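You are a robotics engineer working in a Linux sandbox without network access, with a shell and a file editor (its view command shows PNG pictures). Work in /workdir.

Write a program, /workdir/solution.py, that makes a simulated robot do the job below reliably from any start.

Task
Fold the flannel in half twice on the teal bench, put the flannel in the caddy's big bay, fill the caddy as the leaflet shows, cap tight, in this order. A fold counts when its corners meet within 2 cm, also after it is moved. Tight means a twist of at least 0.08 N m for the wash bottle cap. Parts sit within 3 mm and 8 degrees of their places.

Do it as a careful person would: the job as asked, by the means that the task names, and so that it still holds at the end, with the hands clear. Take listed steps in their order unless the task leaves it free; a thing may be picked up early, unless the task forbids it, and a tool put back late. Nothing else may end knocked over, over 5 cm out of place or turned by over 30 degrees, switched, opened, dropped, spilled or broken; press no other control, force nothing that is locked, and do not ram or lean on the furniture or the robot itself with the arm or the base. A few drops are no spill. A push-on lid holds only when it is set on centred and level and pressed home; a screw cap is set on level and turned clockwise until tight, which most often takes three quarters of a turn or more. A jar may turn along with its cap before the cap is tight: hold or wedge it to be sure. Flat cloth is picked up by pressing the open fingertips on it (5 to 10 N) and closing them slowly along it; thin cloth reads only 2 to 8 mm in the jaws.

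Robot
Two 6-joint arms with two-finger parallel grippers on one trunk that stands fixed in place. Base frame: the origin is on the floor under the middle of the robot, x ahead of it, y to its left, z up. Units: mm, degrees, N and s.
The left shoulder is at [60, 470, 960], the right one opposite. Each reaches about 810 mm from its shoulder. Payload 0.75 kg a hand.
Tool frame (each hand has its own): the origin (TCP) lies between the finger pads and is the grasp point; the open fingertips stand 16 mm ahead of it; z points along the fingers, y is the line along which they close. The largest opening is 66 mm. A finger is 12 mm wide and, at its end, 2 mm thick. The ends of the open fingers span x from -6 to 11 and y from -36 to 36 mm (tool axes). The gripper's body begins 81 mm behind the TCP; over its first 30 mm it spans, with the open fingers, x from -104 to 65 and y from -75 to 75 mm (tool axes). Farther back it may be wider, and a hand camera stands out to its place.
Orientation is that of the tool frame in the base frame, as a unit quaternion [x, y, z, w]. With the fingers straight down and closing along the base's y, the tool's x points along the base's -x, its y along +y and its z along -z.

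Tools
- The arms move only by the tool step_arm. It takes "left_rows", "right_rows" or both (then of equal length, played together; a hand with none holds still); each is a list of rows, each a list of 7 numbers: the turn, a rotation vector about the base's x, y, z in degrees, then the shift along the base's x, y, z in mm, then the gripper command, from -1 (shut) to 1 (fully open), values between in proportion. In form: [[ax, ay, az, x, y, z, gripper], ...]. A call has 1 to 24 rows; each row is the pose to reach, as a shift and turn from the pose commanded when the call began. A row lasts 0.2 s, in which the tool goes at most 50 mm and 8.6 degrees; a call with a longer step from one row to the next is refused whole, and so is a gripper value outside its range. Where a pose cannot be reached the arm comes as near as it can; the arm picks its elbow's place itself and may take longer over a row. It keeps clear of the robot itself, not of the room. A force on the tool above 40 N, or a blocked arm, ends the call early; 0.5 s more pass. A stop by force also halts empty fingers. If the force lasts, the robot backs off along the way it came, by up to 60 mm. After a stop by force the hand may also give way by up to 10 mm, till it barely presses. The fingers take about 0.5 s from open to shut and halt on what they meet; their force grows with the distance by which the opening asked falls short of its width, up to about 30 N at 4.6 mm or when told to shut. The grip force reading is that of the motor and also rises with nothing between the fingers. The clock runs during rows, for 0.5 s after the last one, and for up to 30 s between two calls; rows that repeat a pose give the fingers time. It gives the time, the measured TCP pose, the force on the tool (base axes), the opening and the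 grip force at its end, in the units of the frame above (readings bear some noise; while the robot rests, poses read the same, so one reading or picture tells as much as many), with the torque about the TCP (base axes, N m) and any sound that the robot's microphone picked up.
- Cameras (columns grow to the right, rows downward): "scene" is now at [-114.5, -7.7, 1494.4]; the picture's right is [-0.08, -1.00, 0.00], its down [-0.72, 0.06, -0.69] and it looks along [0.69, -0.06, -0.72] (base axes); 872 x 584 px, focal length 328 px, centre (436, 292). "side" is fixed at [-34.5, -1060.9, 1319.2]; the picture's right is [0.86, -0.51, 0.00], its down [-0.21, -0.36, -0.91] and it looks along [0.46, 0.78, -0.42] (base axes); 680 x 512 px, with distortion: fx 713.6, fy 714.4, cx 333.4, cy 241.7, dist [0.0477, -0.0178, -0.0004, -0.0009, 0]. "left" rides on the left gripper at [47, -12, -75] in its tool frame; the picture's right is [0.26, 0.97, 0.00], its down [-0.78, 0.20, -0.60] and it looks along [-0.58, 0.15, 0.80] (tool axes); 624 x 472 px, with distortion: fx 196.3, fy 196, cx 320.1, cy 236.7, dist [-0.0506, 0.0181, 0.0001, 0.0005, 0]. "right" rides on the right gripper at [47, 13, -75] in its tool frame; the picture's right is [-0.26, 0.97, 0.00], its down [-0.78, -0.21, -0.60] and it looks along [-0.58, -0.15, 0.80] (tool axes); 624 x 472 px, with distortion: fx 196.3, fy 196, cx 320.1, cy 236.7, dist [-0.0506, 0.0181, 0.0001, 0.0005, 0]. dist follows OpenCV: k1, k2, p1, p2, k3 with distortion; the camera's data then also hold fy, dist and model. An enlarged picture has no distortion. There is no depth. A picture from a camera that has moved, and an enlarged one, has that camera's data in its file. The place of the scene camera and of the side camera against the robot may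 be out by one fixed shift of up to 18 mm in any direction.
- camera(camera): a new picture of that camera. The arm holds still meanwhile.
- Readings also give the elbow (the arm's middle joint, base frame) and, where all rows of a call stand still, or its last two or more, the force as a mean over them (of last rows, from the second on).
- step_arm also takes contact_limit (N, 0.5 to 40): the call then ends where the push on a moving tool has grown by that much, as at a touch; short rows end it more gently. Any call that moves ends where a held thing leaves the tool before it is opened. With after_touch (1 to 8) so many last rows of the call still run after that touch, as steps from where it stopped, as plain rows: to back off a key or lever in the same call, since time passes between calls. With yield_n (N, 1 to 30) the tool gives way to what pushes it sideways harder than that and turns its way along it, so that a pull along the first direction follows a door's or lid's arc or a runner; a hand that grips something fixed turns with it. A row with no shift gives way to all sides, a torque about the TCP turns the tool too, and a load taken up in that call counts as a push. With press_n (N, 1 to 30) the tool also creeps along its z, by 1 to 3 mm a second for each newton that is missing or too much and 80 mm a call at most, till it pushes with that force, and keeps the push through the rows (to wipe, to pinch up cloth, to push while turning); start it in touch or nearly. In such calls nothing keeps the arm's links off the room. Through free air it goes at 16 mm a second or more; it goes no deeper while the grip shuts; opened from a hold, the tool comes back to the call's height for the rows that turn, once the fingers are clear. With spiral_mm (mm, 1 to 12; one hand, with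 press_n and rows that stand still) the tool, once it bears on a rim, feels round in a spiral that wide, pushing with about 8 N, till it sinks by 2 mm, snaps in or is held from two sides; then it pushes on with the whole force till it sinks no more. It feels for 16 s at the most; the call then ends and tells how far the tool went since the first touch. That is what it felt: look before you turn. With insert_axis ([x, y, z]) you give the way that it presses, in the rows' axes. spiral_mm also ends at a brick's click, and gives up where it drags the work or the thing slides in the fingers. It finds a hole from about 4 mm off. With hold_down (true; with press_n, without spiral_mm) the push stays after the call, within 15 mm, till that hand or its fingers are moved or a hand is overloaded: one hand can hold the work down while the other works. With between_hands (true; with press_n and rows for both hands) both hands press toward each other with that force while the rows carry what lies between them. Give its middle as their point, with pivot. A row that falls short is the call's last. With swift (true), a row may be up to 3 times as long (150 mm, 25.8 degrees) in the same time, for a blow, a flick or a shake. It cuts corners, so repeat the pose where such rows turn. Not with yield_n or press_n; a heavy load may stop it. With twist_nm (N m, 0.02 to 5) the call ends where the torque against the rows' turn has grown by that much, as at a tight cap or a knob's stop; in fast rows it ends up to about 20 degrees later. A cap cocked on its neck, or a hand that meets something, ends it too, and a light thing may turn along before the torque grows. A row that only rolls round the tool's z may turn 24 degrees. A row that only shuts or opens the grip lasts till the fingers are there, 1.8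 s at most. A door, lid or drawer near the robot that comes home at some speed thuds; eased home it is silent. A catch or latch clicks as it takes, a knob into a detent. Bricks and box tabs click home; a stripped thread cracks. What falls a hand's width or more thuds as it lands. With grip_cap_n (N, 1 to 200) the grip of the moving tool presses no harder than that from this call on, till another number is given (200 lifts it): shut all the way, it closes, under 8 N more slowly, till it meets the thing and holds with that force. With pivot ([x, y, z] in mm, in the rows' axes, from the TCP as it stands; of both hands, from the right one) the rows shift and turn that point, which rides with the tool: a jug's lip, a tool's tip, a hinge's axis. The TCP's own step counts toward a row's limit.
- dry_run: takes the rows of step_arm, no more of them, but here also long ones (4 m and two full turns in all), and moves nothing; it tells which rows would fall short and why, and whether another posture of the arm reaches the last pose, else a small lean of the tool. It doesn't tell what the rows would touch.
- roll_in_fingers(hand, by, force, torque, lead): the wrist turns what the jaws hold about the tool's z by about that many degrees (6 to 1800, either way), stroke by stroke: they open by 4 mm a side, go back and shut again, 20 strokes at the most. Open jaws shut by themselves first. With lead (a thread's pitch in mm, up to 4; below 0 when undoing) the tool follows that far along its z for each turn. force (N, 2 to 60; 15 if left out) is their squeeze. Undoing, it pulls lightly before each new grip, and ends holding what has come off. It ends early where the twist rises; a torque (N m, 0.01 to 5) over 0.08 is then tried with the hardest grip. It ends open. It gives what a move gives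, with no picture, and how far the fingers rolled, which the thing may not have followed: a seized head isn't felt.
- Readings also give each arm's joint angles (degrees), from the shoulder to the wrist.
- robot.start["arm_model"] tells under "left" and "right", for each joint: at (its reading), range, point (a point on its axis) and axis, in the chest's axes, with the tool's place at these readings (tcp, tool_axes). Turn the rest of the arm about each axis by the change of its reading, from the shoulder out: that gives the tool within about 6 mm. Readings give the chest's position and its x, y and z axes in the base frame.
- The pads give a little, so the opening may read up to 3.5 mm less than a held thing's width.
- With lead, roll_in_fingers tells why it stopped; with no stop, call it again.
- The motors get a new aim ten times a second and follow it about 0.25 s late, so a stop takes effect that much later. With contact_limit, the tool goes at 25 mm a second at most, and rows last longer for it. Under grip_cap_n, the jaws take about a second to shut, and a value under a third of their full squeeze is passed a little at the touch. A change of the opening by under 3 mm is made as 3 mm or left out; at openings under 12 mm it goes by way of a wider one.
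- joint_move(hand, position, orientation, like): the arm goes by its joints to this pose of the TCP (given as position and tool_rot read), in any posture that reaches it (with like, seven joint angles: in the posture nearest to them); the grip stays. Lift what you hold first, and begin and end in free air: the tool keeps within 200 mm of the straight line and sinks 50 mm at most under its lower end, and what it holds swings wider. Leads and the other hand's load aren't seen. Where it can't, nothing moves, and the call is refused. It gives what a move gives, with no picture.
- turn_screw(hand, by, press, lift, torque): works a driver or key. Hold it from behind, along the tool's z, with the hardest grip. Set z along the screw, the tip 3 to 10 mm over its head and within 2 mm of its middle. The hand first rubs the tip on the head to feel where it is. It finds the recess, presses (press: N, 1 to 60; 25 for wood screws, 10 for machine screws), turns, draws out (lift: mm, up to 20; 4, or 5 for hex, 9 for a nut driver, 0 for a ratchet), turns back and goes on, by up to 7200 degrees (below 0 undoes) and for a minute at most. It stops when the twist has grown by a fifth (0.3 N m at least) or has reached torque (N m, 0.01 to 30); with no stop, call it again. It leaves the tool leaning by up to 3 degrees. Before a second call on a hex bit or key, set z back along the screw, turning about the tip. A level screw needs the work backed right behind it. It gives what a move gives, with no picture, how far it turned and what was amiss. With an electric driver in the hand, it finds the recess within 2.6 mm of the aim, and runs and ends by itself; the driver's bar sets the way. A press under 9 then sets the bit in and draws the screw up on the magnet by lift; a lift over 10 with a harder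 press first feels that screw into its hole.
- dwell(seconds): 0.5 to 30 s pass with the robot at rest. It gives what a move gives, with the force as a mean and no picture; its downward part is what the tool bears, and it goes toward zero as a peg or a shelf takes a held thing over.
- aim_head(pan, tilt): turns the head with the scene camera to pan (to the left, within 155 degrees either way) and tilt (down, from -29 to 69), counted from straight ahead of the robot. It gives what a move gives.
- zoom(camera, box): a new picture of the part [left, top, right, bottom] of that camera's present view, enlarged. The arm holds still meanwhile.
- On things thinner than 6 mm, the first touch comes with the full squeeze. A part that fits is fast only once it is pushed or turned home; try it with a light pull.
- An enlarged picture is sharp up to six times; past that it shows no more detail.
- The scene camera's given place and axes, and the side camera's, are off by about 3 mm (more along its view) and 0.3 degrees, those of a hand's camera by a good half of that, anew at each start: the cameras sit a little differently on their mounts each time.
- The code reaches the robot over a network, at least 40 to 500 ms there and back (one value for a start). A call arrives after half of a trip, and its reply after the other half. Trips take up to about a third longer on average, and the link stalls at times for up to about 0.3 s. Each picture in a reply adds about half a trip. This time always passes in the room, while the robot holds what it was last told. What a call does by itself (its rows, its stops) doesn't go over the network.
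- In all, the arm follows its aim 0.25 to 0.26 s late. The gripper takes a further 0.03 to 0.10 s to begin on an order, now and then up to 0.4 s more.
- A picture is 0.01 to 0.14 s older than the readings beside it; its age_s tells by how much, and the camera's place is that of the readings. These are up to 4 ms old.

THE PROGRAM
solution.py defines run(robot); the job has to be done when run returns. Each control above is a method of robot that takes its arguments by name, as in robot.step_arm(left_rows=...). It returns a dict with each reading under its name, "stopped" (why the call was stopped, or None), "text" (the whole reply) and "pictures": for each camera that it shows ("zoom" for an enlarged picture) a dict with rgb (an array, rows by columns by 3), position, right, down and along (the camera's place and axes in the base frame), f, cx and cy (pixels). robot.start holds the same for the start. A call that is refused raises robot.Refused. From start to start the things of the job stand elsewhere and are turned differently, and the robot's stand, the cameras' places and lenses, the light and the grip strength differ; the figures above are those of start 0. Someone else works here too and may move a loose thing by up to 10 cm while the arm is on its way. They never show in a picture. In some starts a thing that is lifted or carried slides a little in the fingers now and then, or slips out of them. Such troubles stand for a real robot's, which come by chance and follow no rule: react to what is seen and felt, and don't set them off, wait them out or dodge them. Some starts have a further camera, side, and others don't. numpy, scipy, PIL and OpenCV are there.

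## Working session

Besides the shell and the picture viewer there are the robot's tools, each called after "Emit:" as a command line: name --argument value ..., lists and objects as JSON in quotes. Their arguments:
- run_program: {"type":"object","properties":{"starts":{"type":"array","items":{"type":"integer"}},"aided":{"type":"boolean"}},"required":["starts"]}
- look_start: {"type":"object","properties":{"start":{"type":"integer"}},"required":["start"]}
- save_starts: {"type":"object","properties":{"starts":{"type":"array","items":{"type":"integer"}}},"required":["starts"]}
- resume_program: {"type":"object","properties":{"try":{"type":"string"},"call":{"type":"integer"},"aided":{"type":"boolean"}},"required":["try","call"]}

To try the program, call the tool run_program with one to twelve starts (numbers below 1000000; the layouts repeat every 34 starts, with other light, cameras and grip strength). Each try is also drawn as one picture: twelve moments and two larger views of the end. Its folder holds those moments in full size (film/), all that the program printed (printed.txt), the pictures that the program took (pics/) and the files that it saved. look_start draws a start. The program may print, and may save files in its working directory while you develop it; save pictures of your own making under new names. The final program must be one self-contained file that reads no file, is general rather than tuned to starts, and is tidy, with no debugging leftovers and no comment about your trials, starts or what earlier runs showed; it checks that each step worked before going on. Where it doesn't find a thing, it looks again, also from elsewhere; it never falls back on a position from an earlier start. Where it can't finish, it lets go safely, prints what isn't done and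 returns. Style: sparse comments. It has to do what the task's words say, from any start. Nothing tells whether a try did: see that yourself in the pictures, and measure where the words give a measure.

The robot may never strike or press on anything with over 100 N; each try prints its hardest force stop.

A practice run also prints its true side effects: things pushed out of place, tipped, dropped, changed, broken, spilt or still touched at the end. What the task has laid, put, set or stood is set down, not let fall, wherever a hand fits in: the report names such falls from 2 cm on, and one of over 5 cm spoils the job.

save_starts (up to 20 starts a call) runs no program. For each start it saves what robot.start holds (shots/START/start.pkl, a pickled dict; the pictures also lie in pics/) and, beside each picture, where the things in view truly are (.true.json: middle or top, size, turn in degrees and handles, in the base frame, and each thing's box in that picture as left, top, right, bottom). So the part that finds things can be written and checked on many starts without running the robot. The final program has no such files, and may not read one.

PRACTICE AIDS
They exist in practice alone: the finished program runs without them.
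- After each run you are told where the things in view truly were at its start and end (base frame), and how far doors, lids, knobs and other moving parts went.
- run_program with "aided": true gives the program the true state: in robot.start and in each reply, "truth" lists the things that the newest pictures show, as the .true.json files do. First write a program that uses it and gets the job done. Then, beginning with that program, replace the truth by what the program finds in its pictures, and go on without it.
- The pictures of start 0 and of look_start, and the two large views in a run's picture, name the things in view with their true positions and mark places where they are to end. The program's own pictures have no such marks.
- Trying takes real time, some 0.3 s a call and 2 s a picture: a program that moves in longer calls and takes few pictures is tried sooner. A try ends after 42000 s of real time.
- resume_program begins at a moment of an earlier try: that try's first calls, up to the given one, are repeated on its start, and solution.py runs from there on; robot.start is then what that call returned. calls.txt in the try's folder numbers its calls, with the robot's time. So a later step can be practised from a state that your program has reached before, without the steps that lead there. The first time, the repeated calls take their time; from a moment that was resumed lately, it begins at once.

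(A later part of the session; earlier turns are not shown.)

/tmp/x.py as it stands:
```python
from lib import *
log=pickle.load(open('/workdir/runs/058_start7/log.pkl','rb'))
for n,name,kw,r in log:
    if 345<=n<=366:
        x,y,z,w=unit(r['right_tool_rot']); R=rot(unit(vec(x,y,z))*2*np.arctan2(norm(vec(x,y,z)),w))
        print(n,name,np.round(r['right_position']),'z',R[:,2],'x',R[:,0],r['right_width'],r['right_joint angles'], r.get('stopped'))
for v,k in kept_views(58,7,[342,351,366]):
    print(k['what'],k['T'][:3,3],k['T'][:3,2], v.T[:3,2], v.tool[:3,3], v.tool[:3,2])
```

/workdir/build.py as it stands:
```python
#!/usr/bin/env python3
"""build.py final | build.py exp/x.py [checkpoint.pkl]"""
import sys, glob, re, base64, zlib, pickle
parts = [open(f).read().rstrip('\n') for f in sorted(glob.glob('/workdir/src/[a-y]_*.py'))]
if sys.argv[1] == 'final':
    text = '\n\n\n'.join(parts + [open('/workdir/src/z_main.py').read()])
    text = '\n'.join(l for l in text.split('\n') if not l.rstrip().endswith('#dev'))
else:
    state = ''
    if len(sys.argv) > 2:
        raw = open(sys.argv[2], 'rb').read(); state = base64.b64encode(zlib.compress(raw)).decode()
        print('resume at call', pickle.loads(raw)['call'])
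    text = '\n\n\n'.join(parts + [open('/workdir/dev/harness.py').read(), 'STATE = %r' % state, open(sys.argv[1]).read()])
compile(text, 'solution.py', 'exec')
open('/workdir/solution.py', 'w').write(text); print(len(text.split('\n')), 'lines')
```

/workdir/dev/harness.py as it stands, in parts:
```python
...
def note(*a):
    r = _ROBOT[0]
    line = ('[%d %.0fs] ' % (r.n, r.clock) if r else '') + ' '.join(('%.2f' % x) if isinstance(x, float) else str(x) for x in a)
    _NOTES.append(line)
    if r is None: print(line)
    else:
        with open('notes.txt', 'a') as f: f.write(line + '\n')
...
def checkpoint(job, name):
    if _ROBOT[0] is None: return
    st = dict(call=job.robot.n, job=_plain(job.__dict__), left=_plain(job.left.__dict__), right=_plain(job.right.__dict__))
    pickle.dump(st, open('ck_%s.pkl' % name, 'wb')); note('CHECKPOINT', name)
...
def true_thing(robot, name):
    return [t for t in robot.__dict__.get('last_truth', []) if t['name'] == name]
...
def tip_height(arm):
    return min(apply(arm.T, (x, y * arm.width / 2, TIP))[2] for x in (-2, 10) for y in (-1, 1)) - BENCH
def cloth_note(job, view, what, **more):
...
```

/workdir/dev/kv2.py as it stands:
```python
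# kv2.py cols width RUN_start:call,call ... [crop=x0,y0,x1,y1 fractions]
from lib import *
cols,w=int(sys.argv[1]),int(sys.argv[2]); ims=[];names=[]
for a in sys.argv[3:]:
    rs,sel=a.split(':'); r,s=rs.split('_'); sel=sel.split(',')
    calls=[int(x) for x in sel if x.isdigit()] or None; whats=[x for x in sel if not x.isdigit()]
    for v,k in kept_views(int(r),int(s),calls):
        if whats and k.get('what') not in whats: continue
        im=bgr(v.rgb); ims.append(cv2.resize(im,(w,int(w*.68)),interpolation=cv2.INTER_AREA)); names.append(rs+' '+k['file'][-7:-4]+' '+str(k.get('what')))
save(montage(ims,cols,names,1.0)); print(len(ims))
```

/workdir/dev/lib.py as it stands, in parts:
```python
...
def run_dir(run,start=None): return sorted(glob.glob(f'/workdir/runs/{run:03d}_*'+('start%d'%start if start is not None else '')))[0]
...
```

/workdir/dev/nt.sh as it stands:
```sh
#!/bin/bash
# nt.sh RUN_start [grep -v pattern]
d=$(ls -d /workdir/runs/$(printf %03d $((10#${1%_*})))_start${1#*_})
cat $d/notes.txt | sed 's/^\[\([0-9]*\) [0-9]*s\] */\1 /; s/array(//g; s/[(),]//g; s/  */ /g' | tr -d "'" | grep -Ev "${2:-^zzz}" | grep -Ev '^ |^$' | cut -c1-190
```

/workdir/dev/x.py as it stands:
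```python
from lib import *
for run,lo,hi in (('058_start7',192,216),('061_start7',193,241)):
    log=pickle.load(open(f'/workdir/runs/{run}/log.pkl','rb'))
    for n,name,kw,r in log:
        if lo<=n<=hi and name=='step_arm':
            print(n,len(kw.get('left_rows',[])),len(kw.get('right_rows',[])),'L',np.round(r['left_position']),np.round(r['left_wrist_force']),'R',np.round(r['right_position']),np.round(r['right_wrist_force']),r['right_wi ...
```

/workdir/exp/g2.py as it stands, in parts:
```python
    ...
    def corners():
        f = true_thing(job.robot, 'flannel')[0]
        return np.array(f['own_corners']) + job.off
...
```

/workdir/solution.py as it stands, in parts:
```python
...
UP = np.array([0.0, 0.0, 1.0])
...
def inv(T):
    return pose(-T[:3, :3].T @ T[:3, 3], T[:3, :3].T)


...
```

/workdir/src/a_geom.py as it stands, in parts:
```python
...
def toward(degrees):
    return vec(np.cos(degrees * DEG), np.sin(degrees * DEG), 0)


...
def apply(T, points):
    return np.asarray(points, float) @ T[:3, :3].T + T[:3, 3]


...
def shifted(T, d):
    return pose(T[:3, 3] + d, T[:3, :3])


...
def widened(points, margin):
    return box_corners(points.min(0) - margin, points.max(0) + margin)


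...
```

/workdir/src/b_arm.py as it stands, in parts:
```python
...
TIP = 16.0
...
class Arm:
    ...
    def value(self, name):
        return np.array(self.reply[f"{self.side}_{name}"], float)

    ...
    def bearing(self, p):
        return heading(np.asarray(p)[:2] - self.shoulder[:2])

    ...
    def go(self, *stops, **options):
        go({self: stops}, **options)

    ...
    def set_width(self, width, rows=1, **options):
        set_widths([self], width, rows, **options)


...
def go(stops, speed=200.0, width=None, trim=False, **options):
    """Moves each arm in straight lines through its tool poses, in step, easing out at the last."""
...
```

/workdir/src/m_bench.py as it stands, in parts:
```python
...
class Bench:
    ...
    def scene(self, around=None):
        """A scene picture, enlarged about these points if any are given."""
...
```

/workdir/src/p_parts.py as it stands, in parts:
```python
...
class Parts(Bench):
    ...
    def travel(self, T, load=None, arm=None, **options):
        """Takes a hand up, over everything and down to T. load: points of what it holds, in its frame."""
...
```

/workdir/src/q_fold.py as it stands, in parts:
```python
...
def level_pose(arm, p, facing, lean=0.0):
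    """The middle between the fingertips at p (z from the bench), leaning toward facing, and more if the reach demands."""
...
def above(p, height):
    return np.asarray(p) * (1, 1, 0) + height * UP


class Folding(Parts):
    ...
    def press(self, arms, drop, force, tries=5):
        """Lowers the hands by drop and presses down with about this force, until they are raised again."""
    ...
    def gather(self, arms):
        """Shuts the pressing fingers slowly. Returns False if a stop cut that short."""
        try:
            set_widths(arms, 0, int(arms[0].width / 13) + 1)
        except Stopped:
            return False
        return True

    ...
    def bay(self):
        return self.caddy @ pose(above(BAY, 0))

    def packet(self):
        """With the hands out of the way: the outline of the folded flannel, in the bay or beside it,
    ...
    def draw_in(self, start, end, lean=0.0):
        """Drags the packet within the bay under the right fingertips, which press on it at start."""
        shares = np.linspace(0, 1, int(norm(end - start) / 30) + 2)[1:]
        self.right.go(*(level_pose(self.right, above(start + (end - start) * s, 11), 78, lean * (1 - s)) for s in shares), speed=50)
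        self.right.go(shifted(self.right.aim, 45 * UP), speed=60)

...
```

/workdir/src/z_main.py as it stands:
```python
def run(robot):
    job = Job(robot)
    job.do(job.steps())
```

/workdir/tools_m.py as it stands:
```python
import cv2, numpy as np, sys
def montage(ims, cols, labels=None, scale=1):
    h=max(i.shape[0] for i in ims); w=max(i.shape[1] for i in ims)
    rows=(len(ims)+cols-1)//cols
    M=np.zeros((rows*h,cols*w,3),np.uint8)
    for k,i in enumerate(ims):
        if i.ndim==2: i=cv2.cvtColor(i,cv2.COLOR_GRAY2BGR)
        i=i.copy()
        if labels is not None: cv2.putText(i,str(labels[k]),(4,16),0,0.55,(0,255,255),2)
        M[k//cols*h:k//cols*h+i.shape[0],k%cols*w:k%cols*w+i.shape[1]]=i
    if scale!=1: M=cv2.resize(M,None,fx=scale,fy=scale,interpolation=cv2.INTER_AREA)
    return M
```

View /workdir/tmp/b.png

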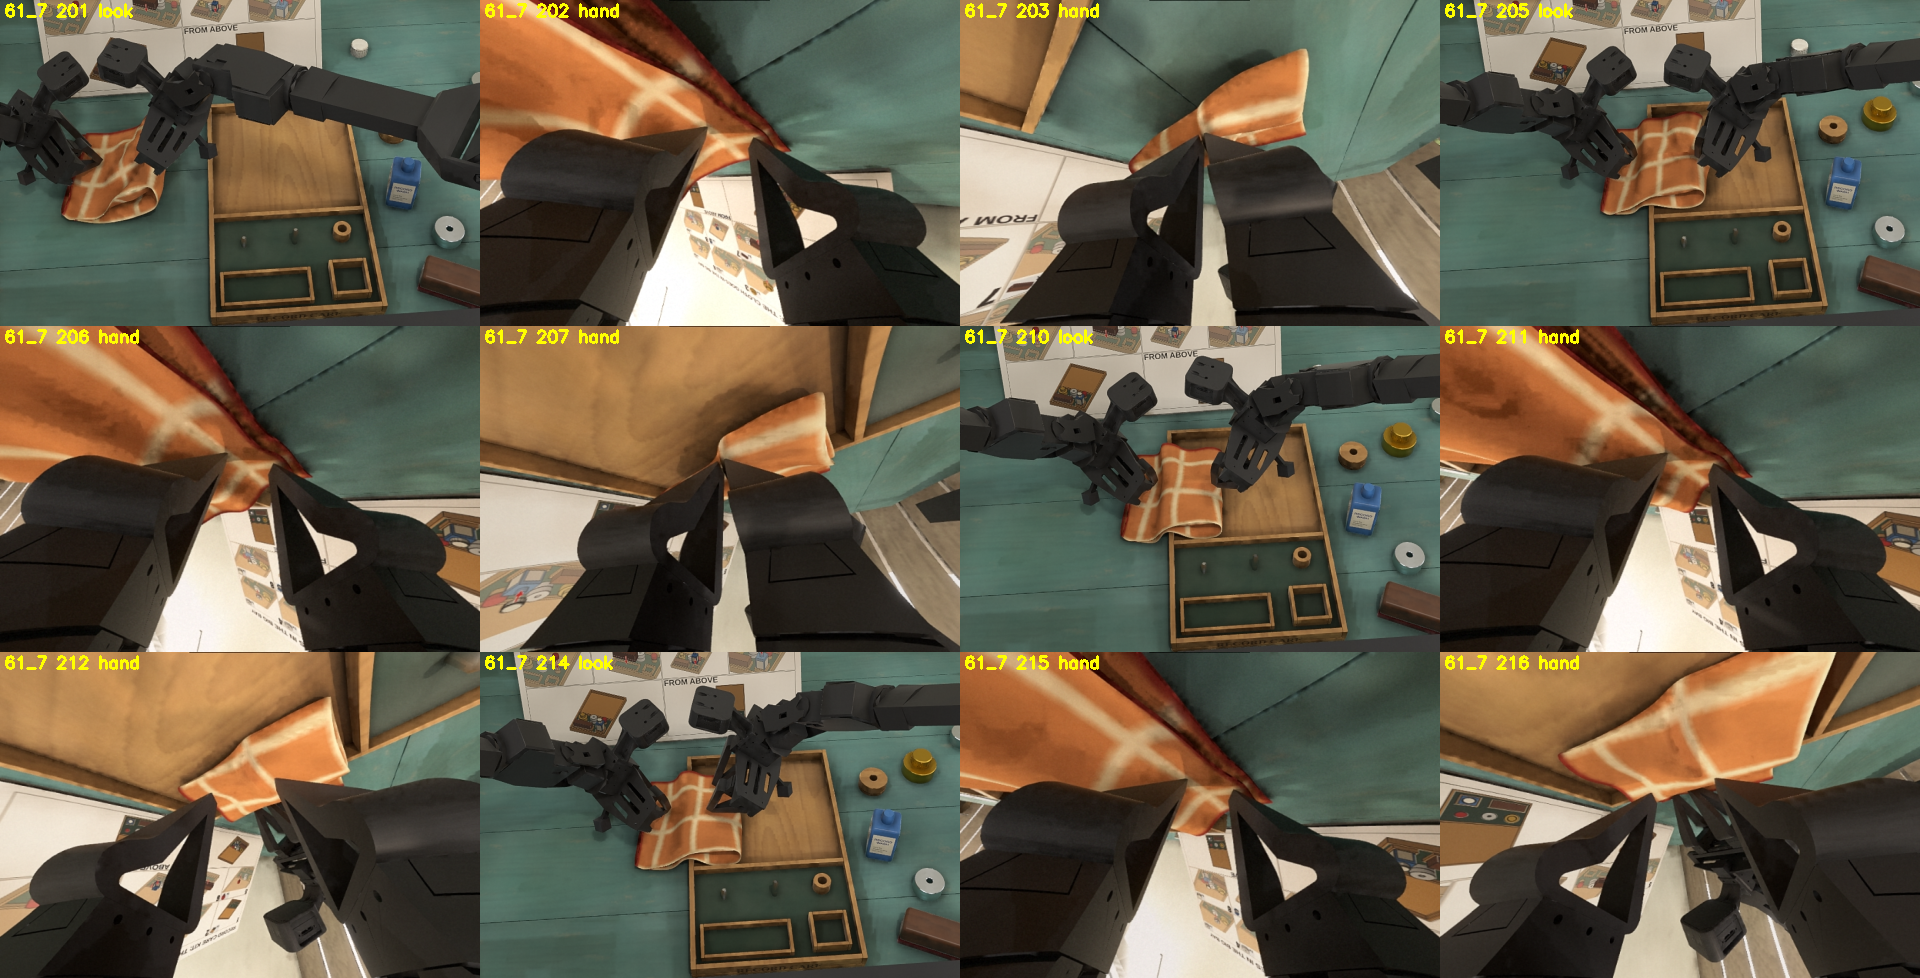

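View /workdir/tmp/a.png

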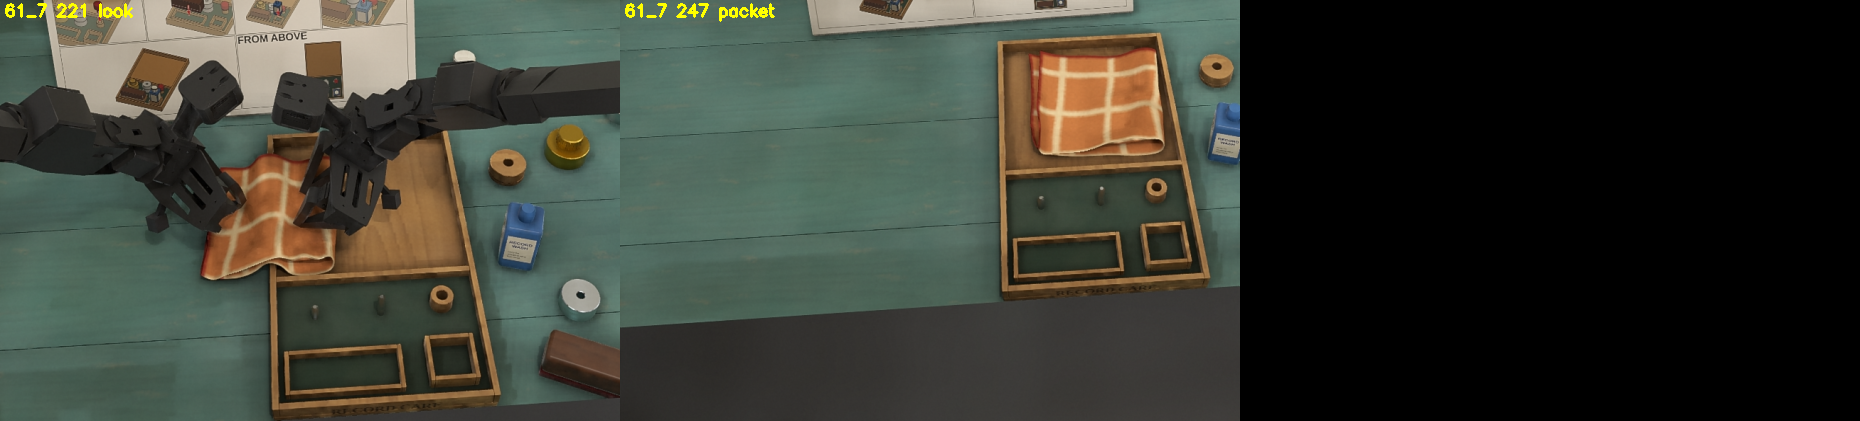

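```bash
cd /workdir/dev && python corners.py 61_7; ./nt.sh 61_7 'settle|sight|TRUE'; cat > cad.py <<'E'
from lib import *
for spec in sys.argv[1:]:
    r,s=spec.split('_'); d=run_dir(int(r),int(s)); last=None
    for n,name,kw,rep in pickle.load(open(d+'/log.pkl','rb')):
        c=[t for t in rep.get('truth') or [] if t['name']=='record care caddy']
        if c:
            v=(tuple(c[0]['centre'][:2]),c[0].get('turn'))
            if v!=last: print(spec,n,v)
            last=v
E
python cad.py 58_7 58_5 58_13 54_6 54_22 53_14 2>&1 | head -50; python corners.py 54_6 54_22 54_5 | grep -v A-B
```

```text
== 61_7
192 packet    A[ 7 6 2]        D[ 7 16 10]      C[ 7 7 12]       zB 1 max 20 (2d 17)
201 look      A[ 7 6 1]        D[ 7 17 4]       C[ 7 9 7]        zB 1 max 19 (2d 18)
205 look      A[ 7 7 1]        D[ 5 18 4]       C[ 5 11 6]       zB 1 max 19 (2d 19)
210 look      A[ 7 6 1]        D[ 4 17 4]       C[ 5 10 6]       zB 1 max 18 (2d 17)
214 look      A[ 8 6 1]        D[ 6 17 4]       C[ 7 10 6]       zB 1 max 18 (2d 18)
221 look      A[ 7 6 1]        D[ 6 18 4]       C[ 6 10 7]       zB 1 max 19 (2d 19)
223 look      A[ 7 7 1]        D[ 5 18 8]       C[ 8 9 7]        zB 1 max 20 (2d 18)
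227 look      A[ 8 5 0]        D[ 5 18 0]       C[ 10 6 8]       zB 1 max 18 (2d 18)
230 look      A[ 9 2 2]        D[ 7 16 5]       C[ 10 2 15]      zB 20 max 19 (2d 18)
233 look      A[ 8 1 8]        D[ 7 4 24]       C[ 9 -1 13]      zB 16 max 25 (2d 9)
236 look      A[ 8 3 2]        D[ 6 16 10]      C[ 9 1 12]       zB 9 max 20 (2d 17)
239 look      A[ 9 4 2]        D[ 6 16 10]      C[ 9 2 12]       zB 9 max 20 (2d 17)
242 look      A[ 9 4 2]        D[ 7 17 10]      C[ 9 2 12]       zB 9 max 21 (2d 19)
247 packet    A[ 9 4 2]        D[ 7 17 10]      C[ 9 2 12]       zB 9 max 21 (2d 19)
192 follow 0.92 901 [-0.05 0. 0.02 -0.02 0.02 0. ]
192 packet 0.5000465 [[-73.0 298.0] [-92.0 157.0] [60.0 137.0] [65.0 286.0]] [161.01 151.62] -5.51 70.79
196 press [left 2.2 push 6.0 f 5.6 [-3.6 2.5] right 0.7 push 6.0 f 3.9 [-2.7 -6.2]]
197 press [right 0.6 push 8.1 f 3.9 [-2.4 -2.6]]
198 press [right 0.4 push 10.2 f 5.8 [-3.4 -5. ]]
200 crease 2.40
218 press [right 9.9 push 5.0 f 2.4 [-4.9 -4.1]]
219 press [right 9.4 push 7.6 f 3.9 [-5. -5.1]]
220 press [right 9.2 push 8.7 f 4.4 [-5.6 -5. ]]
226 drag [-0.7 0.6 -1.3] 8.83
229 drag [-1.4 0.7 -1.5] 9.03
232 drag [-6.5 -5. 4.8] 8.73
235 drag [-6.3 -3.9 5.5] 9.11
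238 drag [-6.4 -4.9 4.7] 9.28
247 follow 0.90 790 [0.04 0.07 0.04 0.01 0.02 0.01]
247 packet 0.50326896 [[-58.0 63.0] [-70.0 -77.0] [82.0 -95.0] [86.0 64.0]] [167.37 162.24] -3.17 54.56
247 END wall 286.68 cpu 4.10
58_7 0 ((385.0, -70.0), None)
58_7 202 ((384.0, -73.0), None)
58_5 0 ((535.0, -170.0), None)
58_5 467 ((536.0, -170.0), None)
58_13 0 ((385.0, -70.0), None)
58_13 192 ((385.0, -72.0), None)
54_6 0 ((485.0, -70.0), None)
54_6 135 ((485.0, -71.0), None)
54_22 0 ((435.0, -20.0), None)
54_22 169 ((435.0, -21.0), None)
53_14 131 ((435.0, -170.0), None)
53_14 145 ((434.0, -174.0), None)
== 54_6
116 packet    A[ 3 5 1]        D[ -1 17 0]      C[ 1 3 17]       zB 1 max 22 (2d 17)
125 packet    A[ 4 5 1]        D[ 1 16 0]       C[ 1 3 17]       zB 1 max 21 (2d 16)
143 pressed   A[ 3 5 1]        D[ 0 18 0]       C[ -1 10 9]      zB 1 max 18 (2d 18)
151 packet    A[ 6 1 6]        D[ 0 5 16]       C[  6 -11 13]    zB 11 max 18 (2d 17)
159 packet    A[ 6 1 1]        D[ 1 7 3]        C[  7 -11 13]    zB 9 max 21 (2d 18)
== 54_22
153 packet    A[ 3 0 2]        D[ -8 5 13]      C[ 4 -2 12]      zB 1 max 16 (2d 14)
163 packet    A[ 4 1 2]        D[ -8 6 13]      C[ 4 -1 13]      zB 1 max 17 (2d 14)
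182 pressed   A[ 4 1 2]        D[ -6 9 13]      C[ 2 2 10]       zB 1 max 17 (2d 13)
190 packet    A[ 6 -2 4]       D[ -2 -8 22]     C[ 10 -9 18]     zB 9 max 23 (2d 14)
199 packet    A[ 6 0 1]        D[ -3 1 14]      C[ 9 -8 14]      zB 9 max 19 (2d 15)
== 54_5
134 packet    A[ 8 3 5]        D[ 0 12 7]       C[ 7 2 15]       zB 1 max 17 (2d 13)
145 packet    A[ 9 3 4]        D[ -1 12 7]      C[ 7 2 14]       zB 1 max 16 (2d 12)
155 packet    A[ 8 4 4]        D[ -1 13 7]      C[ 7 2 14]       zB 1 max 16 (2d 13)
166 packet    A[ 8 4 5]        D[ 0 12 7]       C[ 7 2 14]       zB 1 max 16 (2d 12)
175 packet    A[ 7 4 5]        D[ -1 13 7]      C[ 7 2 14]       zB 1 max 16 (2d 13)
185 packet    A[ 8 3 5]        D[ 0 11 7]       C[ 7 1 14]       zB 1 max 16 (2d 12)
196 packet    A[ 8 3 5]        D[ 0 11 7]       C[ 7 2 14]       zB 1 max 16 (2d 12)
207 packet    A[ 8 4 5]        D[ 0 12 7]       C[ 7 2 14]       zB 1 max 16 (2d 12)
217 packet    A[ 8 3 5]        D[ 0 11 7]       C[ 7 2 14]       zB 1 max 16 (2d 12)
```

```bash
cd /workdir && cat > exp/x2.py <<'E'
V = dict(still=False, back=25, hold=True, pat=True)

def snap(job, what='look'):
    cloth_note(job, job.scene(widened(apply(job.bay, [(0, 100, 0)]), 160)), what)

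def pat_true(self, outline, offs):
    arm = self.left
    ahead, inward = toward(outline.yaw), toward(outline.yaw + 90)
    for p_in, q_in in offs:
        C = np.array(true_thing(self.robot, 'flannel')[0]['own_corners'][2]) + self.off
        spot = C - p_in * ahead - q_in * inward
        def at(h):
            return level_pose(arm, above(spot, h), arm.bearing(spot) - 10, 20)
        self.travel(at(40), arm=arm, width=0)
        arm.go(at(22), speed=60, trim=True)
        self.press([arm], 22, 5, 2)
        note('pat at', apply(arm.T, (4, 0, TIP)) - spot)
        arm.go(at(40), speed=60)
        snap(self, 'patted')

def cross(self, outline):
    left, right = self.hands
    ahead, inward = toward(outline.yaw), toward(outline.yaw + 90)
    pin, crease = outline.corners[3] - 40 * ahead - 24 * inward, outline.corners[1:3].mean(0) + V.get('inset', 9) * inward
    way = self.bay[:3, 1] * (131 - apply(inv(self.bay), pin)[1])
    back = self.bay[:3, 1] * V['back']
    facings = {left: left.bearing(pin + way) - 10, right: right.bearing(crease) + 10}

    def at(arm, p, height):
        return level_pose(arm, above(p, height), facings[arm], 38 if arm is left else 30)

    self.travel(at(left, pin, 50), arm=left, width=30)
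    self.travel(at(right, crease, 50), arm=right, width=42)
    go({left: [at(left, pin, 16)], right: [at(right, crease, 15)]}, speed=60, trim=True)
    self.press(self.hands, 13, 6, 3)
    self.gather([right])
    right.go(at(right, crease + 8 * inward, 30), at(right, crease + 20 * inward, 52), speed=50)
    note('  crease', right.width)
    go({left: [at(left, pin + way * s + b, 3) for s, b in ((0.55, 0), (1, 0), (1, back))],
        right: [at(right, crease + way * s + 20 * inward + b, height) for s, b, height in ((0.55, 0, 52), (1, 0, 45), (1, back, 30))]}, speed=50)
    snap(self)
    right.set_width(42, 3)
    start = apply(self.bay, (apply(inv(self.bay), crease)[0] + 12, 72, 0))
    right.go(shifted(right.aim, 22 * UP), level_pose(right, above(start, 45), 78, 37), speed=60)
    right.go(level_pose(right, above(start, 25), 78, 37), speed=50, trim=True)
    self.press([right], 14, 5, 3)
    snap(self, 'pressed')
    left.go(shifted(left.aim, 50 * UP), speed=60)
    self.draw_in(start, apply(self.bay, (12, -62, 0)), 37)

def experiment(job):
    outline, _ = job.packet()
    if V['pat']:
        pat_true(job, outline, [(4, 5)])
    cross(job, outline)
    job.packet()
E
./build.py exp/x2.py runs/058_start7/ck_beside.pkl; grep -n "def travel" -A32 src/p_parts.py
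```

```text
resume at call 191
2270 lines
177:    def travel(self, T, load=None, arm=None, **options):
178-        """Takes a hand up, over everything and down to T. load: points of what it holds, in its frame."""
179-        arm = arm or self.right
180-        arm.sync()
181-        points = hand_points(arm.width) if load is None else np.r_[hand_points(arm.width), load]
182-        solids = self.solids() + [Solid(flat_pose(0, 0), 2000, 2000, -100, 20 if load is not None else 85)]
183-        for height in range(0, 260, 10):
184-            ends = [arm.raised(end, height) for end in (arm.aim, T)]
185-            way = arm.arc(*ends, 25)
186-            if clearance(way, points, solids).min() >= 14:
187-                break
188-        arm.go(ends[0], *arm.arc(*ends)[1:], T, **options)
189-
190-    # Handling
191-
192-    def pick(self, part, target, near=None):
193-        """Takes a part so that it can be brought to the target. The load is then: part, pose in the hand, hold."""
194-        arm = self.right
195-        for _ in range(6):
196-            if part.T is None and not self.search([part], near):
197-                raise Trouble(f"the {part.name} was not found")
198-            ways = self.grasps(part)
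199-            if not ways:
200-                raise Trouble(f"there is no way to take the {part.name}")
201-            cost, G, hold = min(((cost + min(self.placings(part, inv(G), hold[1], target)[0], 100), G, hold)
202-                                 for cost, G, hold in ways[:25]), key=lambda way: way[0])
203-            note('pick', part.name, cost, 'tilt', 180 - tilt_of(G), 'facing', facing_of(part.T @ G), hold)  #dev
204-            opening, near = min(hold[1] + 18, OPEN), apply(part.T, part.kind.middle)
205-            above = max(part.kind.height - hold[0], 15 * lies(part.T)) + 14
206-            self.travel(part.T @ G @ pose((0, 0, -above - 30)), width=opening)
207-            planned, part.T = part.T, self.closely(part, 6)
208-            if part.T is None or norm(gap(part.T, planned) * vec(1, 1, 0, 0, 0, 40)) > 15:
209-                continue
```

Emit:
resume_program --try "058_start7" --call 191 --aided true

```text
start 7: the program ran to its end; ended at 400 s after 31 calls; force stops 0; side effects: none; picture: runs/062_start7/film.png
truly, at the start (base frame, mm): flannel middle [402.0, 266.0, 741.0], its own corners [[246.0, 423.0, 741.0], [245.0, 121.0, 741.0], [549.0, 115.0, 741.0], [549.0, 417.0, 743.0]], 100% lying open; teal bench top [520.0, 80.0, 740.0], turned -90.0 degrees; caddy's big bay top [451.0, -70.0, 748.0], turned -90.0 degrees; velvet record brush middle [242.0, -269.0, 758.0], turned -115.0 degrees; record wash bottle middle [383.0, -223.0, 780.0], turned -107.0 degrees; record weight middle [517.0, -308.0, 758.0], turned -141.0 degrees; spindle adapter middle [575.0, -392.0, 749.0], turned -51.0 degrees; spindle adapter middle [320.0, -273.0, 749.0], turned -163.0 degrees; stylus brush middle [401.0, -404.0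, 760.0], turned 43.0 degrees; wash bottle cap middle [670.0, -215.0, 749.0], turned -3.0 degrees; brush stand middle [495.0, -235.0, 749.0], turned 180.0 degrees; record care caddy middle [385.0, -70.0, 761.0], turned -90.0 degrees
truly, at the end (base frame, mm): flannel middle [453.0, -84.0, 752.0], its own corners [[531.0, -17.0, 750.0], [530.0, -14.0, 759.0], [531.0, -29.0, 759.0], [521.0, -17.0, 749.0]], 27% lying open; teal bench top [520.0, 80.0, 740.0], turned -90.0 degrees; caddy's big bay top [451.0, -70.0, 748.0], turned -90.0 degrees; velvet record brush middle [242.0, -269.0, 758.0], turned -115.0 degrees; record wash bottle middle [383.0, -223.0, 780.0], turned -107.0 degrees; record weight middle [517.0, -308.0, 758.0], turned -141.0 degrees; spindle adapter middle [575.0, -392.0, 749.0], turned -51.0 degrees; spindle adapter middle [320.0, -273.0, 749.0], turned -163.0 degrees; stylus brush middle [401.0, -404.0, 760.0], turned 43.0 degrees; wash bottle cap middle [670.0, -215.0, 749.0], turned -3.0 degrees; brush stand middle [495.0, -235.0, 749.0], turned 180.0 degrees
```

```bash
cd /workdir/dev && python corners.py 62_7; ./nt.sh 62_7 'settle|sight|TRUE|follow'; python kv2.py 3 620 62_7:patted,look,pressed,packet
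```

```text
== 62_7
192 packet    A[ 7 6 2]        D[ 7 16 10]      C[ 7 7 12]       zB 1 max 20 (2d 17)
197 patted    A[ 8 6 2]        D[ 7 16 10]      C[ 7 7 11]       zB 1 max 20 (2d 17)
207 look      A[ 7 7 1]        D[ 4 16 4]       C[ 5 8 7]        zB 1 max 17 (2d 16)
214 pressed   A[ 7 7 1]        D[ 5 15 4]       C[ 4 7 8]        zB 1 max 16 (2d 15)
222 packet    A[ 10 1 1]       D[ 9 4 10]       C[ 11 -11 10]    zB 9 max 19 (2d 16)
192 packet 0.5004904 [[-73.0 298.0] [-92.0 157.0] [60.0 137.0] [65.0 286.0]] [159.79 151.73] -5.51 70.76
195 press [left 1.4 push 5.0 f 7.1 [-5.5 2.8]]
195 pat at [-1.62 0.82 -9.56]
201 press [left 2.1 push 6.0 f 3.9 [-4.7 2.4] right 3.5 push 6.0 f 2.6 [-5.8 -9.2]]
202 press [left 1.8 push 8.1 f 3.0 [-4.5 2.1] right 2.2 push 9.4 f 3.6 [ 0.9 -0.5]]
203 press [left 1.8 push 11.1 f 4.5 [-3.1 1.4] right 1.7 push 11.8 f 4.3 [-3.5 -5.7]]
205 crease 2.70
211 press [right 10.8 push 5.0 f 2.9 [-4.8 -3.7]]
212 press [right 10.0 push 7.1 f 3.5 [-3.5 -3.3]]
213 press [right 9.9 push 8.6 f 3.6 [-0.6 0.2]]
222 packet 0.50361174 [[-68.0 55.0] [-72.0 -80.0] [77.0 -95.0] [85.0 55.0]] [163.46 154.68] -2.63 54.98
222 END wall 271.28 cpu 3.26
5
```

View /workdir/tmp/a.png

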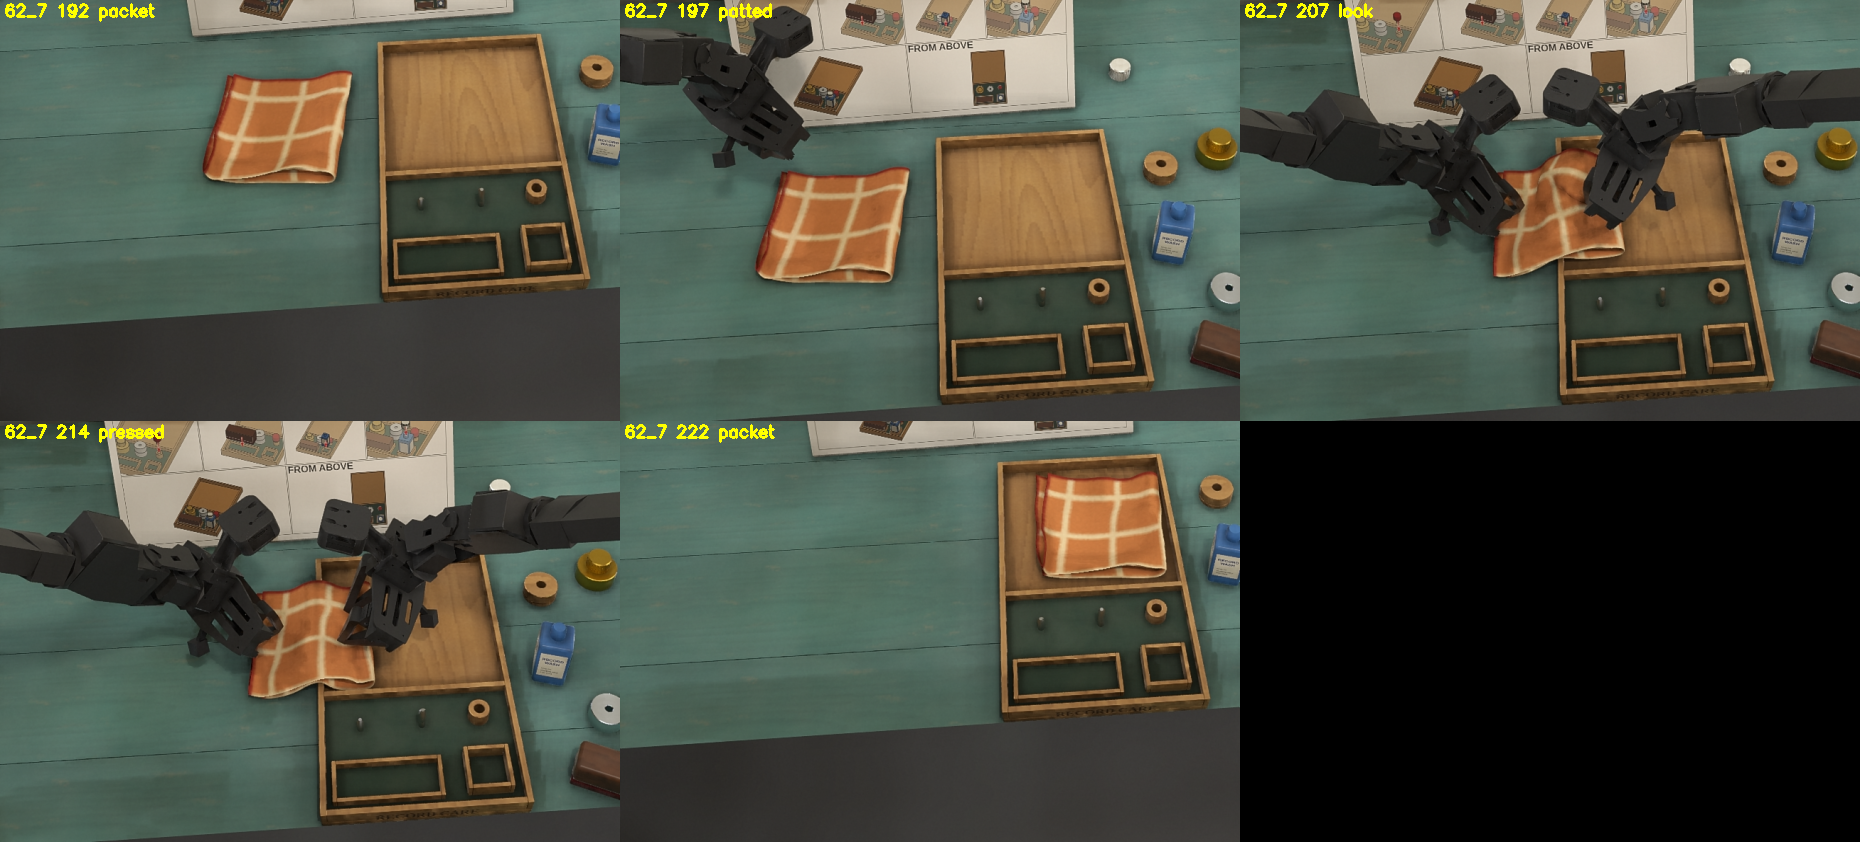

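```bash
cd /workdir && python - <<'E'
s=open('exp/x2.py').read()
s=s.replace("""    left.go(shifted(left.aim, 50 * UP), speed=60)
    self.draw_in(start, apply(self.bay, (12, -62, 0)), 37)
""","""    self.dev_start = start; checkpoint(self, 'pressed')
    left.go(shifted(left.aim, 50 * UP), speed=60)
    snap(self)
    end = apply(self.bay, (12, -62, 0))
    for s in (.15, .3, .45, .6, .8, 1):
        right.go(level_pose(right, above(start + (end - start) * s, 11), 78, 37 * (1 - s)), speed=50)
        note('drag', right.value('wrist_force'), tip_height(right)); snap(self)
    right.go(shifted(right.aim, 45 * UP), speed=60)
""")
open('exp/x2.py','w').write(s)
E
./build.py exp/x2.py runs/058_start7/ck_beside.pkl
```

```text
resume at call 191
2276 lines
```

Emit:
resume_program --try "058_start7" --call 191 --aided true

```text
start 7: the program ran to its end; ended at 404 s after 43 calls; force stops 0; side effects: none; picture: runs/063_start7/film.png
truly, at the start (base frame, mm): flannel middle [402.0, 266.0, 741.0], its own corners [[246.0, 423.0, 741.0], [245.0, 121.0, 741.0], [549.0, 115.0, 741.0], [549.0, 417.0, 743.0]], 100% lying open; teal bench top [520.0, 80.0, 740.0], turned -90.0 degrees; caddy's big bay top [451.0, -70.0, 748.0], turned -90.0 degrees; velvet record brush middle [242.0, -269.0, 758.0], turned -115.0 degrees; record wash bottle middle [383.0, -223.0, 780.0], turned -107.0 degrees; record weight middle [517.0, -308.0, 758.0], turned -141.0 degrees; spindle adapter middle [575.0, -392.0, 749.0], turned -51.0 degrees; spindle adapter middle [320.0, -273.0, 749.0], turned -163.0 degrees; stylus brush middle [401.0, -404.0, 760.0], turned 43.0 degrees; wash bottle cap middle [670.0, -215.0, 749.0], turned -3.0 degrees; brush stand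 middle [495.0, -235.0, 749.0], turned 180.0 degrees; record care caddy middle [385.0, -70.0, 761.0], turned -90.0 degrees
truly, at the end (base frame, mm): flannel middle [453.0, -82.0, 752.0], its own corners [[529.0, -9.0, 751.0], [527.0, -9.0, 759.0], [529.0, -21.0, 759.0], [520.0, -13.0, 749.0]], 27% lying open; teal bench top [520.0, 80.0, 740.0], turned -90.0 degrees; caddy's big bay top [451.0, -70.0, 748.0], turned -90.0 degrees; velvet record brush middle [242.0, -269.0, 758.0], turned -115.0 degrees; record wash bottle middle [383.0, -223.0, 780.0], turned -107.0 degrees; record weight middle [517.0, -308.0, 758.0], turned -141.0 degrees; spindle adapter middle [575.0, -392.0, 749.0], turned -51.0 degrees; spindle adapter middle [320.0, -273.0, 749.0], turned -163.0 degrees; stylus brush middle [401.0, -404.0, 760.0], turned 43.0 degrees; wash bottle cap middle [670.0, -215.0, 749.0], turned -3.0 degrees; brush stand middle [495.0, -235.0, 749.0], turned 180.0 degrees
```

```bash
cd /workdir/dev && python corners.py 63_7; ./nt.sh 63_7 'settle|sight|TRUE|follow' | tail -12; python kv2.py 4 480 63_7:look,pressed
```

```text
== 63_7
192 packet    A[ 7 6 2]        D[ 7 16 10]      C[ 7 7 12]       zB 1 max 20 (2d 17)
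197 patted    A[ 8 6 2]        D[ 7 16 10]      C[ 7 7 11]       zB 1 max 20 (2d 17)
207 look      A[ 7 6 1]        D[ 4 15 4]       C[ 5 6 6]        zB 1 max 16 (2d 15)
214 pressed   A[ 7 6 1]        D[ 4 15 5]       C[ 4 7 6]        zB 1 max 16 (2d 15)
216 look      A[ 7 6 1]        D[ 4 14 9]       C[ 7 3 6]        zB 1 max 17 (2d 14)
218 look      A[ 7 7 1]        D[ 6 10 5]       C[ 8 -3 5]       zB 1 max 13 (2d 13)
220 look      A[ 8 5 0]        D[ 5 7 4]        C[ 8 -2 13]      zB 1 max 16 (2d 10)
222 look      A[ 9 4 1]        D[ 7 5 10]       C[  9 -10 17]    zB 22 max 22 (2d 15)
224 look      A[ 10 3 4]       D[ 8 -1 11]      C[ 10 -8 2]      zB 30 max 14 (2d 13)
226 look      A[ 9 4 2]        D[ 7 4 10]       C[ 9 -8 10]      zB 9 max 16 (2d 12)
228 look      A[ 9 4 2]        D[ 7 4 10]       C[ 9 -8 10]      zB 9 max 16 (2d 12)
234 packet    A[ 9 4 2]        D[ 7 4 10]       C[ 9 -8 10]      zB 9 max 16 (2d 12)
211 press [right 9.8 push 5.0 f 2.4 [-5.4 -4.4]]
212 press [right 9.7 push 7.6 f 2.4 [-1.1 -0.4]]
213 press [right 9.2 push 10.2 f 3.1 [-0.2 -0.6]]
214 CHECKPOINT pressed
217 drag [ 1.2 1.5 -1.2] 8.91
219 drag [-0.4 1. -0.4] 8.81
221 drag [-2.3 0.2 -0.5] 9.21
223 drag [-5.8 -4.2 6.1] 9.03
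225 drag [-6.1 -3.6 6. ] 8.84
227 drag [-6.6 -3.5 6.1] 9.35
234 packet 0.50398016 [[-71.0 58.0] [-71.0 -78.0] [76.0 -92.0] [82.0 60.0]] [158.29 155.74] -1.75 62.63
234 END wall 262.27 cpu 3.44
9
```

View /workdir/tmp/a.png

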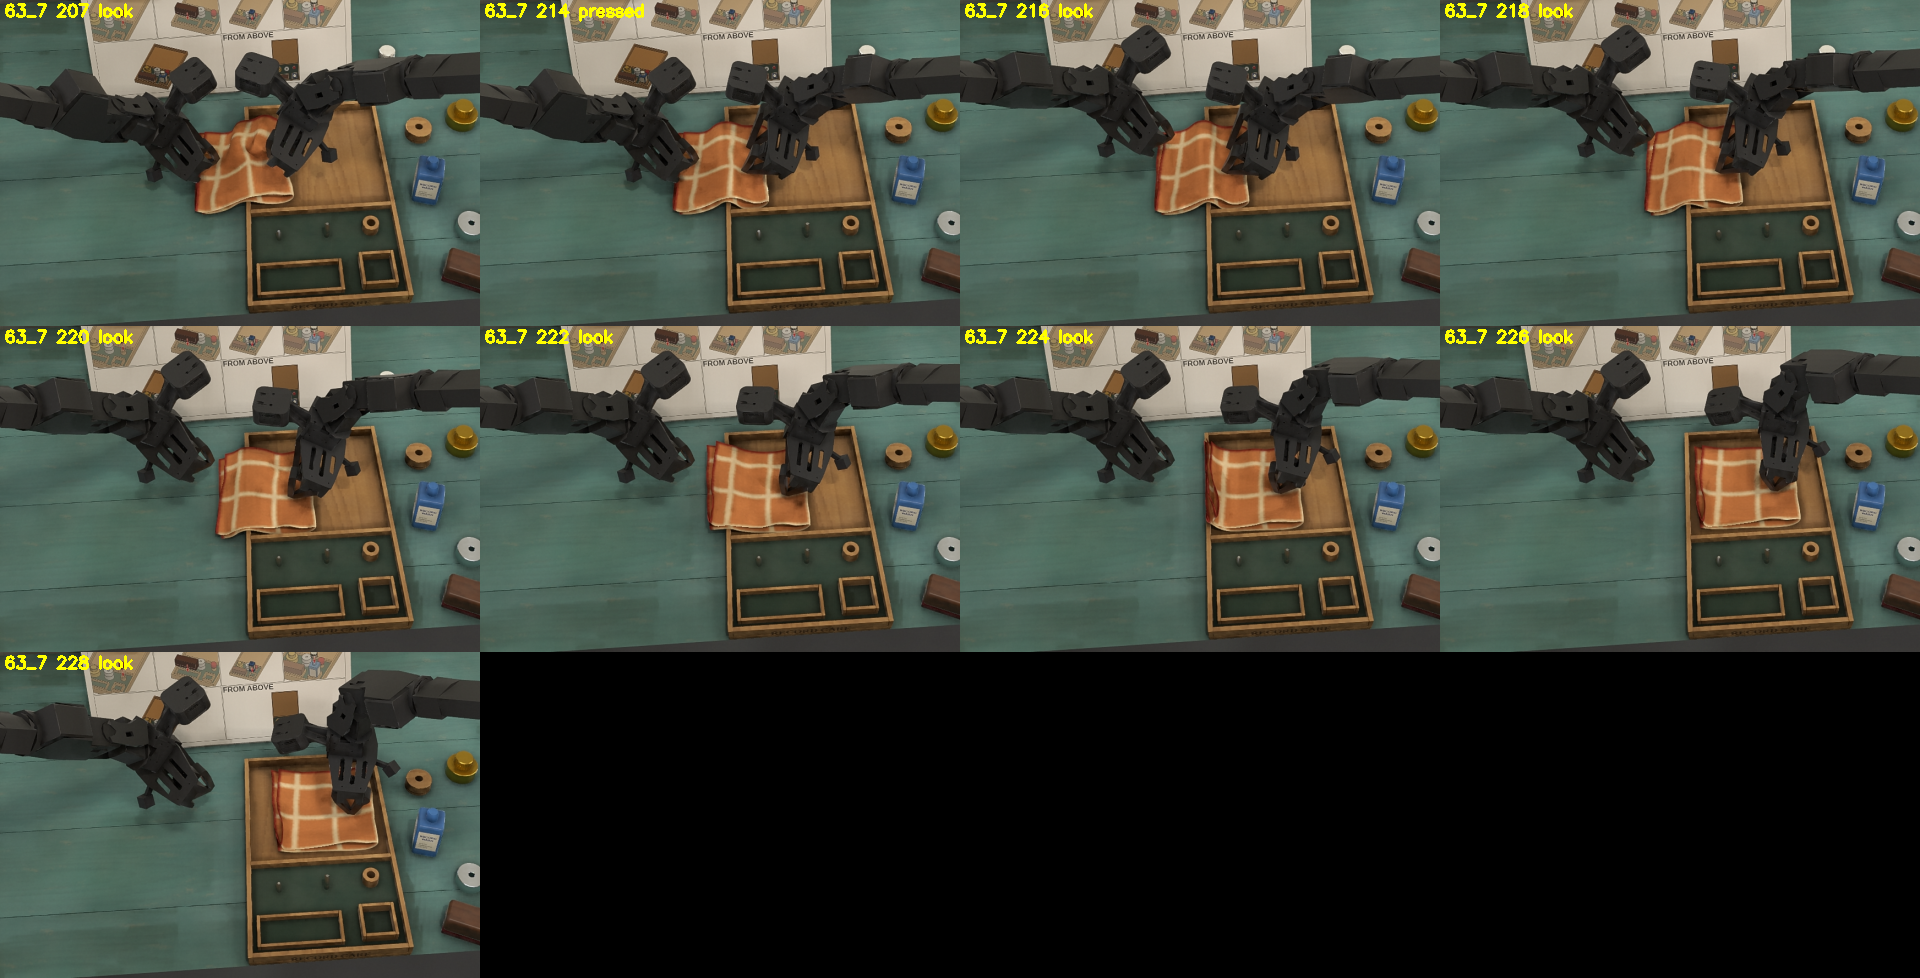

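```bash
cd /workdir
cat > exp/x3.py <<'E'
V = dict(inset=14, land=67, short=3)

def snap(job, what='look'):
    cloth_note(job, job.scene(widened(apply(job.bay, [(0, 100, 0)]), 160)), what)

def cross(self, outline):
    left, right = self.hands
    ahead, inward, out = toward(outline.yaw), toward(outline.yaw + 90), self.bay[:3, 1]
    pin, crease = outline.corners[3] - 40 * ahead - 24 * inward, outline.corners[1:3].mean(0) + V['inset'] * inward
    way = out * (131 - apply(inv(self.bay), pin)[1])
    facings = {left: left.bearing(pin + way) - 10, right: right.bearing(crease) + 10}

    def at(arm, p, height, lean=None):
        return level_pose(arm, above(p, height), facings[arm], lean if lean is not None else 38 if arm is left else 30)

    self.travel(at(left, pin, 50), arm=left, width=30)
    self.travel(at(right, crease, 50), arm=right, width=42)
    go({left: [at(left, pin, 16)], right: [at(right, crease, 15)]}, speed=60, trim=True)
    self.press(self.hands, 13, 6, 3)
    self.gather([right])
    right.go(at(right, crease + 8 * inward, 30), at(right, crease + 20 * inward, 52), speed=50)
    note('  crease', right.width)
    go({left: [at(left, pin + way * s, 3) for s in (0.55, 1)],
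        right: [at(right, crease + way * s + 20 * inward, 52, lean) for s, lean in ((0.55, 30), (1, 37))]}, speed=50)
    taut = crease + way + V['short'] * out
    land = taut + out * (V['land'] - apply(inv(self.bay), taut)[1])
    note('taut', apply(inv(self.bay), taut))
    right.go(at(right, land, 40, 37), at(right, land, 25, 37), speed=50)
    snap(self)
    self.press([right], 14, 5, 3)
    snap(self)
    right.set_width(36, 3)
    snap(self)
    right.go(at(right, taut, 11, 30), speed=30)
    note('tips', apply(inv(self.bay), apply(right.T, (4, 0, TIP))), right.value('wrist_force'), left.value('wrist_force'))
    snap(self, 'pressed')
    left.go(shifted(left.aim, 50 * UP), speed=60)
    snap(self)
    end = apply(self.bay, (apply(inv(self.bay), taut)[0] * 0, -60, 0))
    right.go(*(at(right, taut + (end - taut) * s, 11, 30 * (1 - s)) for s in (.33, .66, 1)), speed=50)
    right.go(shifted(right.aim, 45 * UP), speed=60)

def experiment(job):
    outline, _ = job.packet()
    cross(job, outline)
    job.packet()
E
./build.py exp/x3.py runs/058_start7/ck_beside.pkl
```

```text
resume at call 191
2260 lines
```

Emit:
resume_program --try "058_start7" --call 191 --aided true

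```text
start 7: the program ran to its end; ended at 384 s after 29 calls; force stops 0; side effects: none; picture: runs/064_start7/film.png
truly, at the start (base frame, mm): flannel middle [402.0, 266.0, 741.0], its own corners [[246.0, 423.0, 741.0], [245.0, 121.0, 741.0], [549.0, 115.0, 741.0], [549.0, 417.0, 743.0]], 100% lying open; teal bench top [520.0, 80.0, 740.0], turned -90.0 degrees; caddy's big bay top [451.0, -70.0, 748.0], turned -90.0 degrees; velvet record brush middle [242.0, -269.0, 758.0], turned -115.0 degrees; record wash bottle middle [383.0, -223.0, 780.0], turned -107.0 degrees; record weight middle [517.0, -308.0, 758.0], turned -141.0 degrees; spindle adapter middle [575.0, -392.0, 749.0], turned -51.0 degrees; spindle adapter middle [320.0, -273.0, 749.0], turned -163.0 degrees; stylus brush middle [401.0, -404.0, 760.0], turned 43.0 degrees; wash bottle cap middle [670.0, -215.0, 749.0], turned -3.0 degrees; brush stand middle [495.0, -235.0, 749.0], turned 180.0 degrees; record care caddy middle [385.0, -70.0, 761.0], turned -90.0 degrees
truly, at the end (base frame, mm): flannel middle [443.0, -57.0, 753.0], its own corners [[503.0, 26.0, 755.0], [497.0, 29.0, 769.0], [504.0, 15.0, 759.0], [496.0, 25.0, 751.0]], 27% lying open; teal bench top [520.0, 80.0, 740.0], turned -90.0 degrees; caddy's big bay top [451.0, -70.0, 748.0], turned -90.0 degrees; velvet record brush middle [242.0, -269.0, 758.0], turned -115.0 degrees; record wash bottle middle [383.0, -223.0, 780.0], turned -107.0 degrees; record weight middle [517.0, -308.0, 758.0], turned -141.0 degrees; spindle adapter middle [575.0, -392.0, 749.0], turned -51.0 degrees; spindle adapter middle [320.0, -273.0, 749.0], turned -163.0 degrees; stylus brush middle [401.0, -404.0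, 760.0], turned 43.0 degrees; wash bottle cap middle [670.0, -215.0, 749.0], turned -3.0 degrees; brush stand middle [495.0, -235.0, 749.0], turned 180.0 degrees
```

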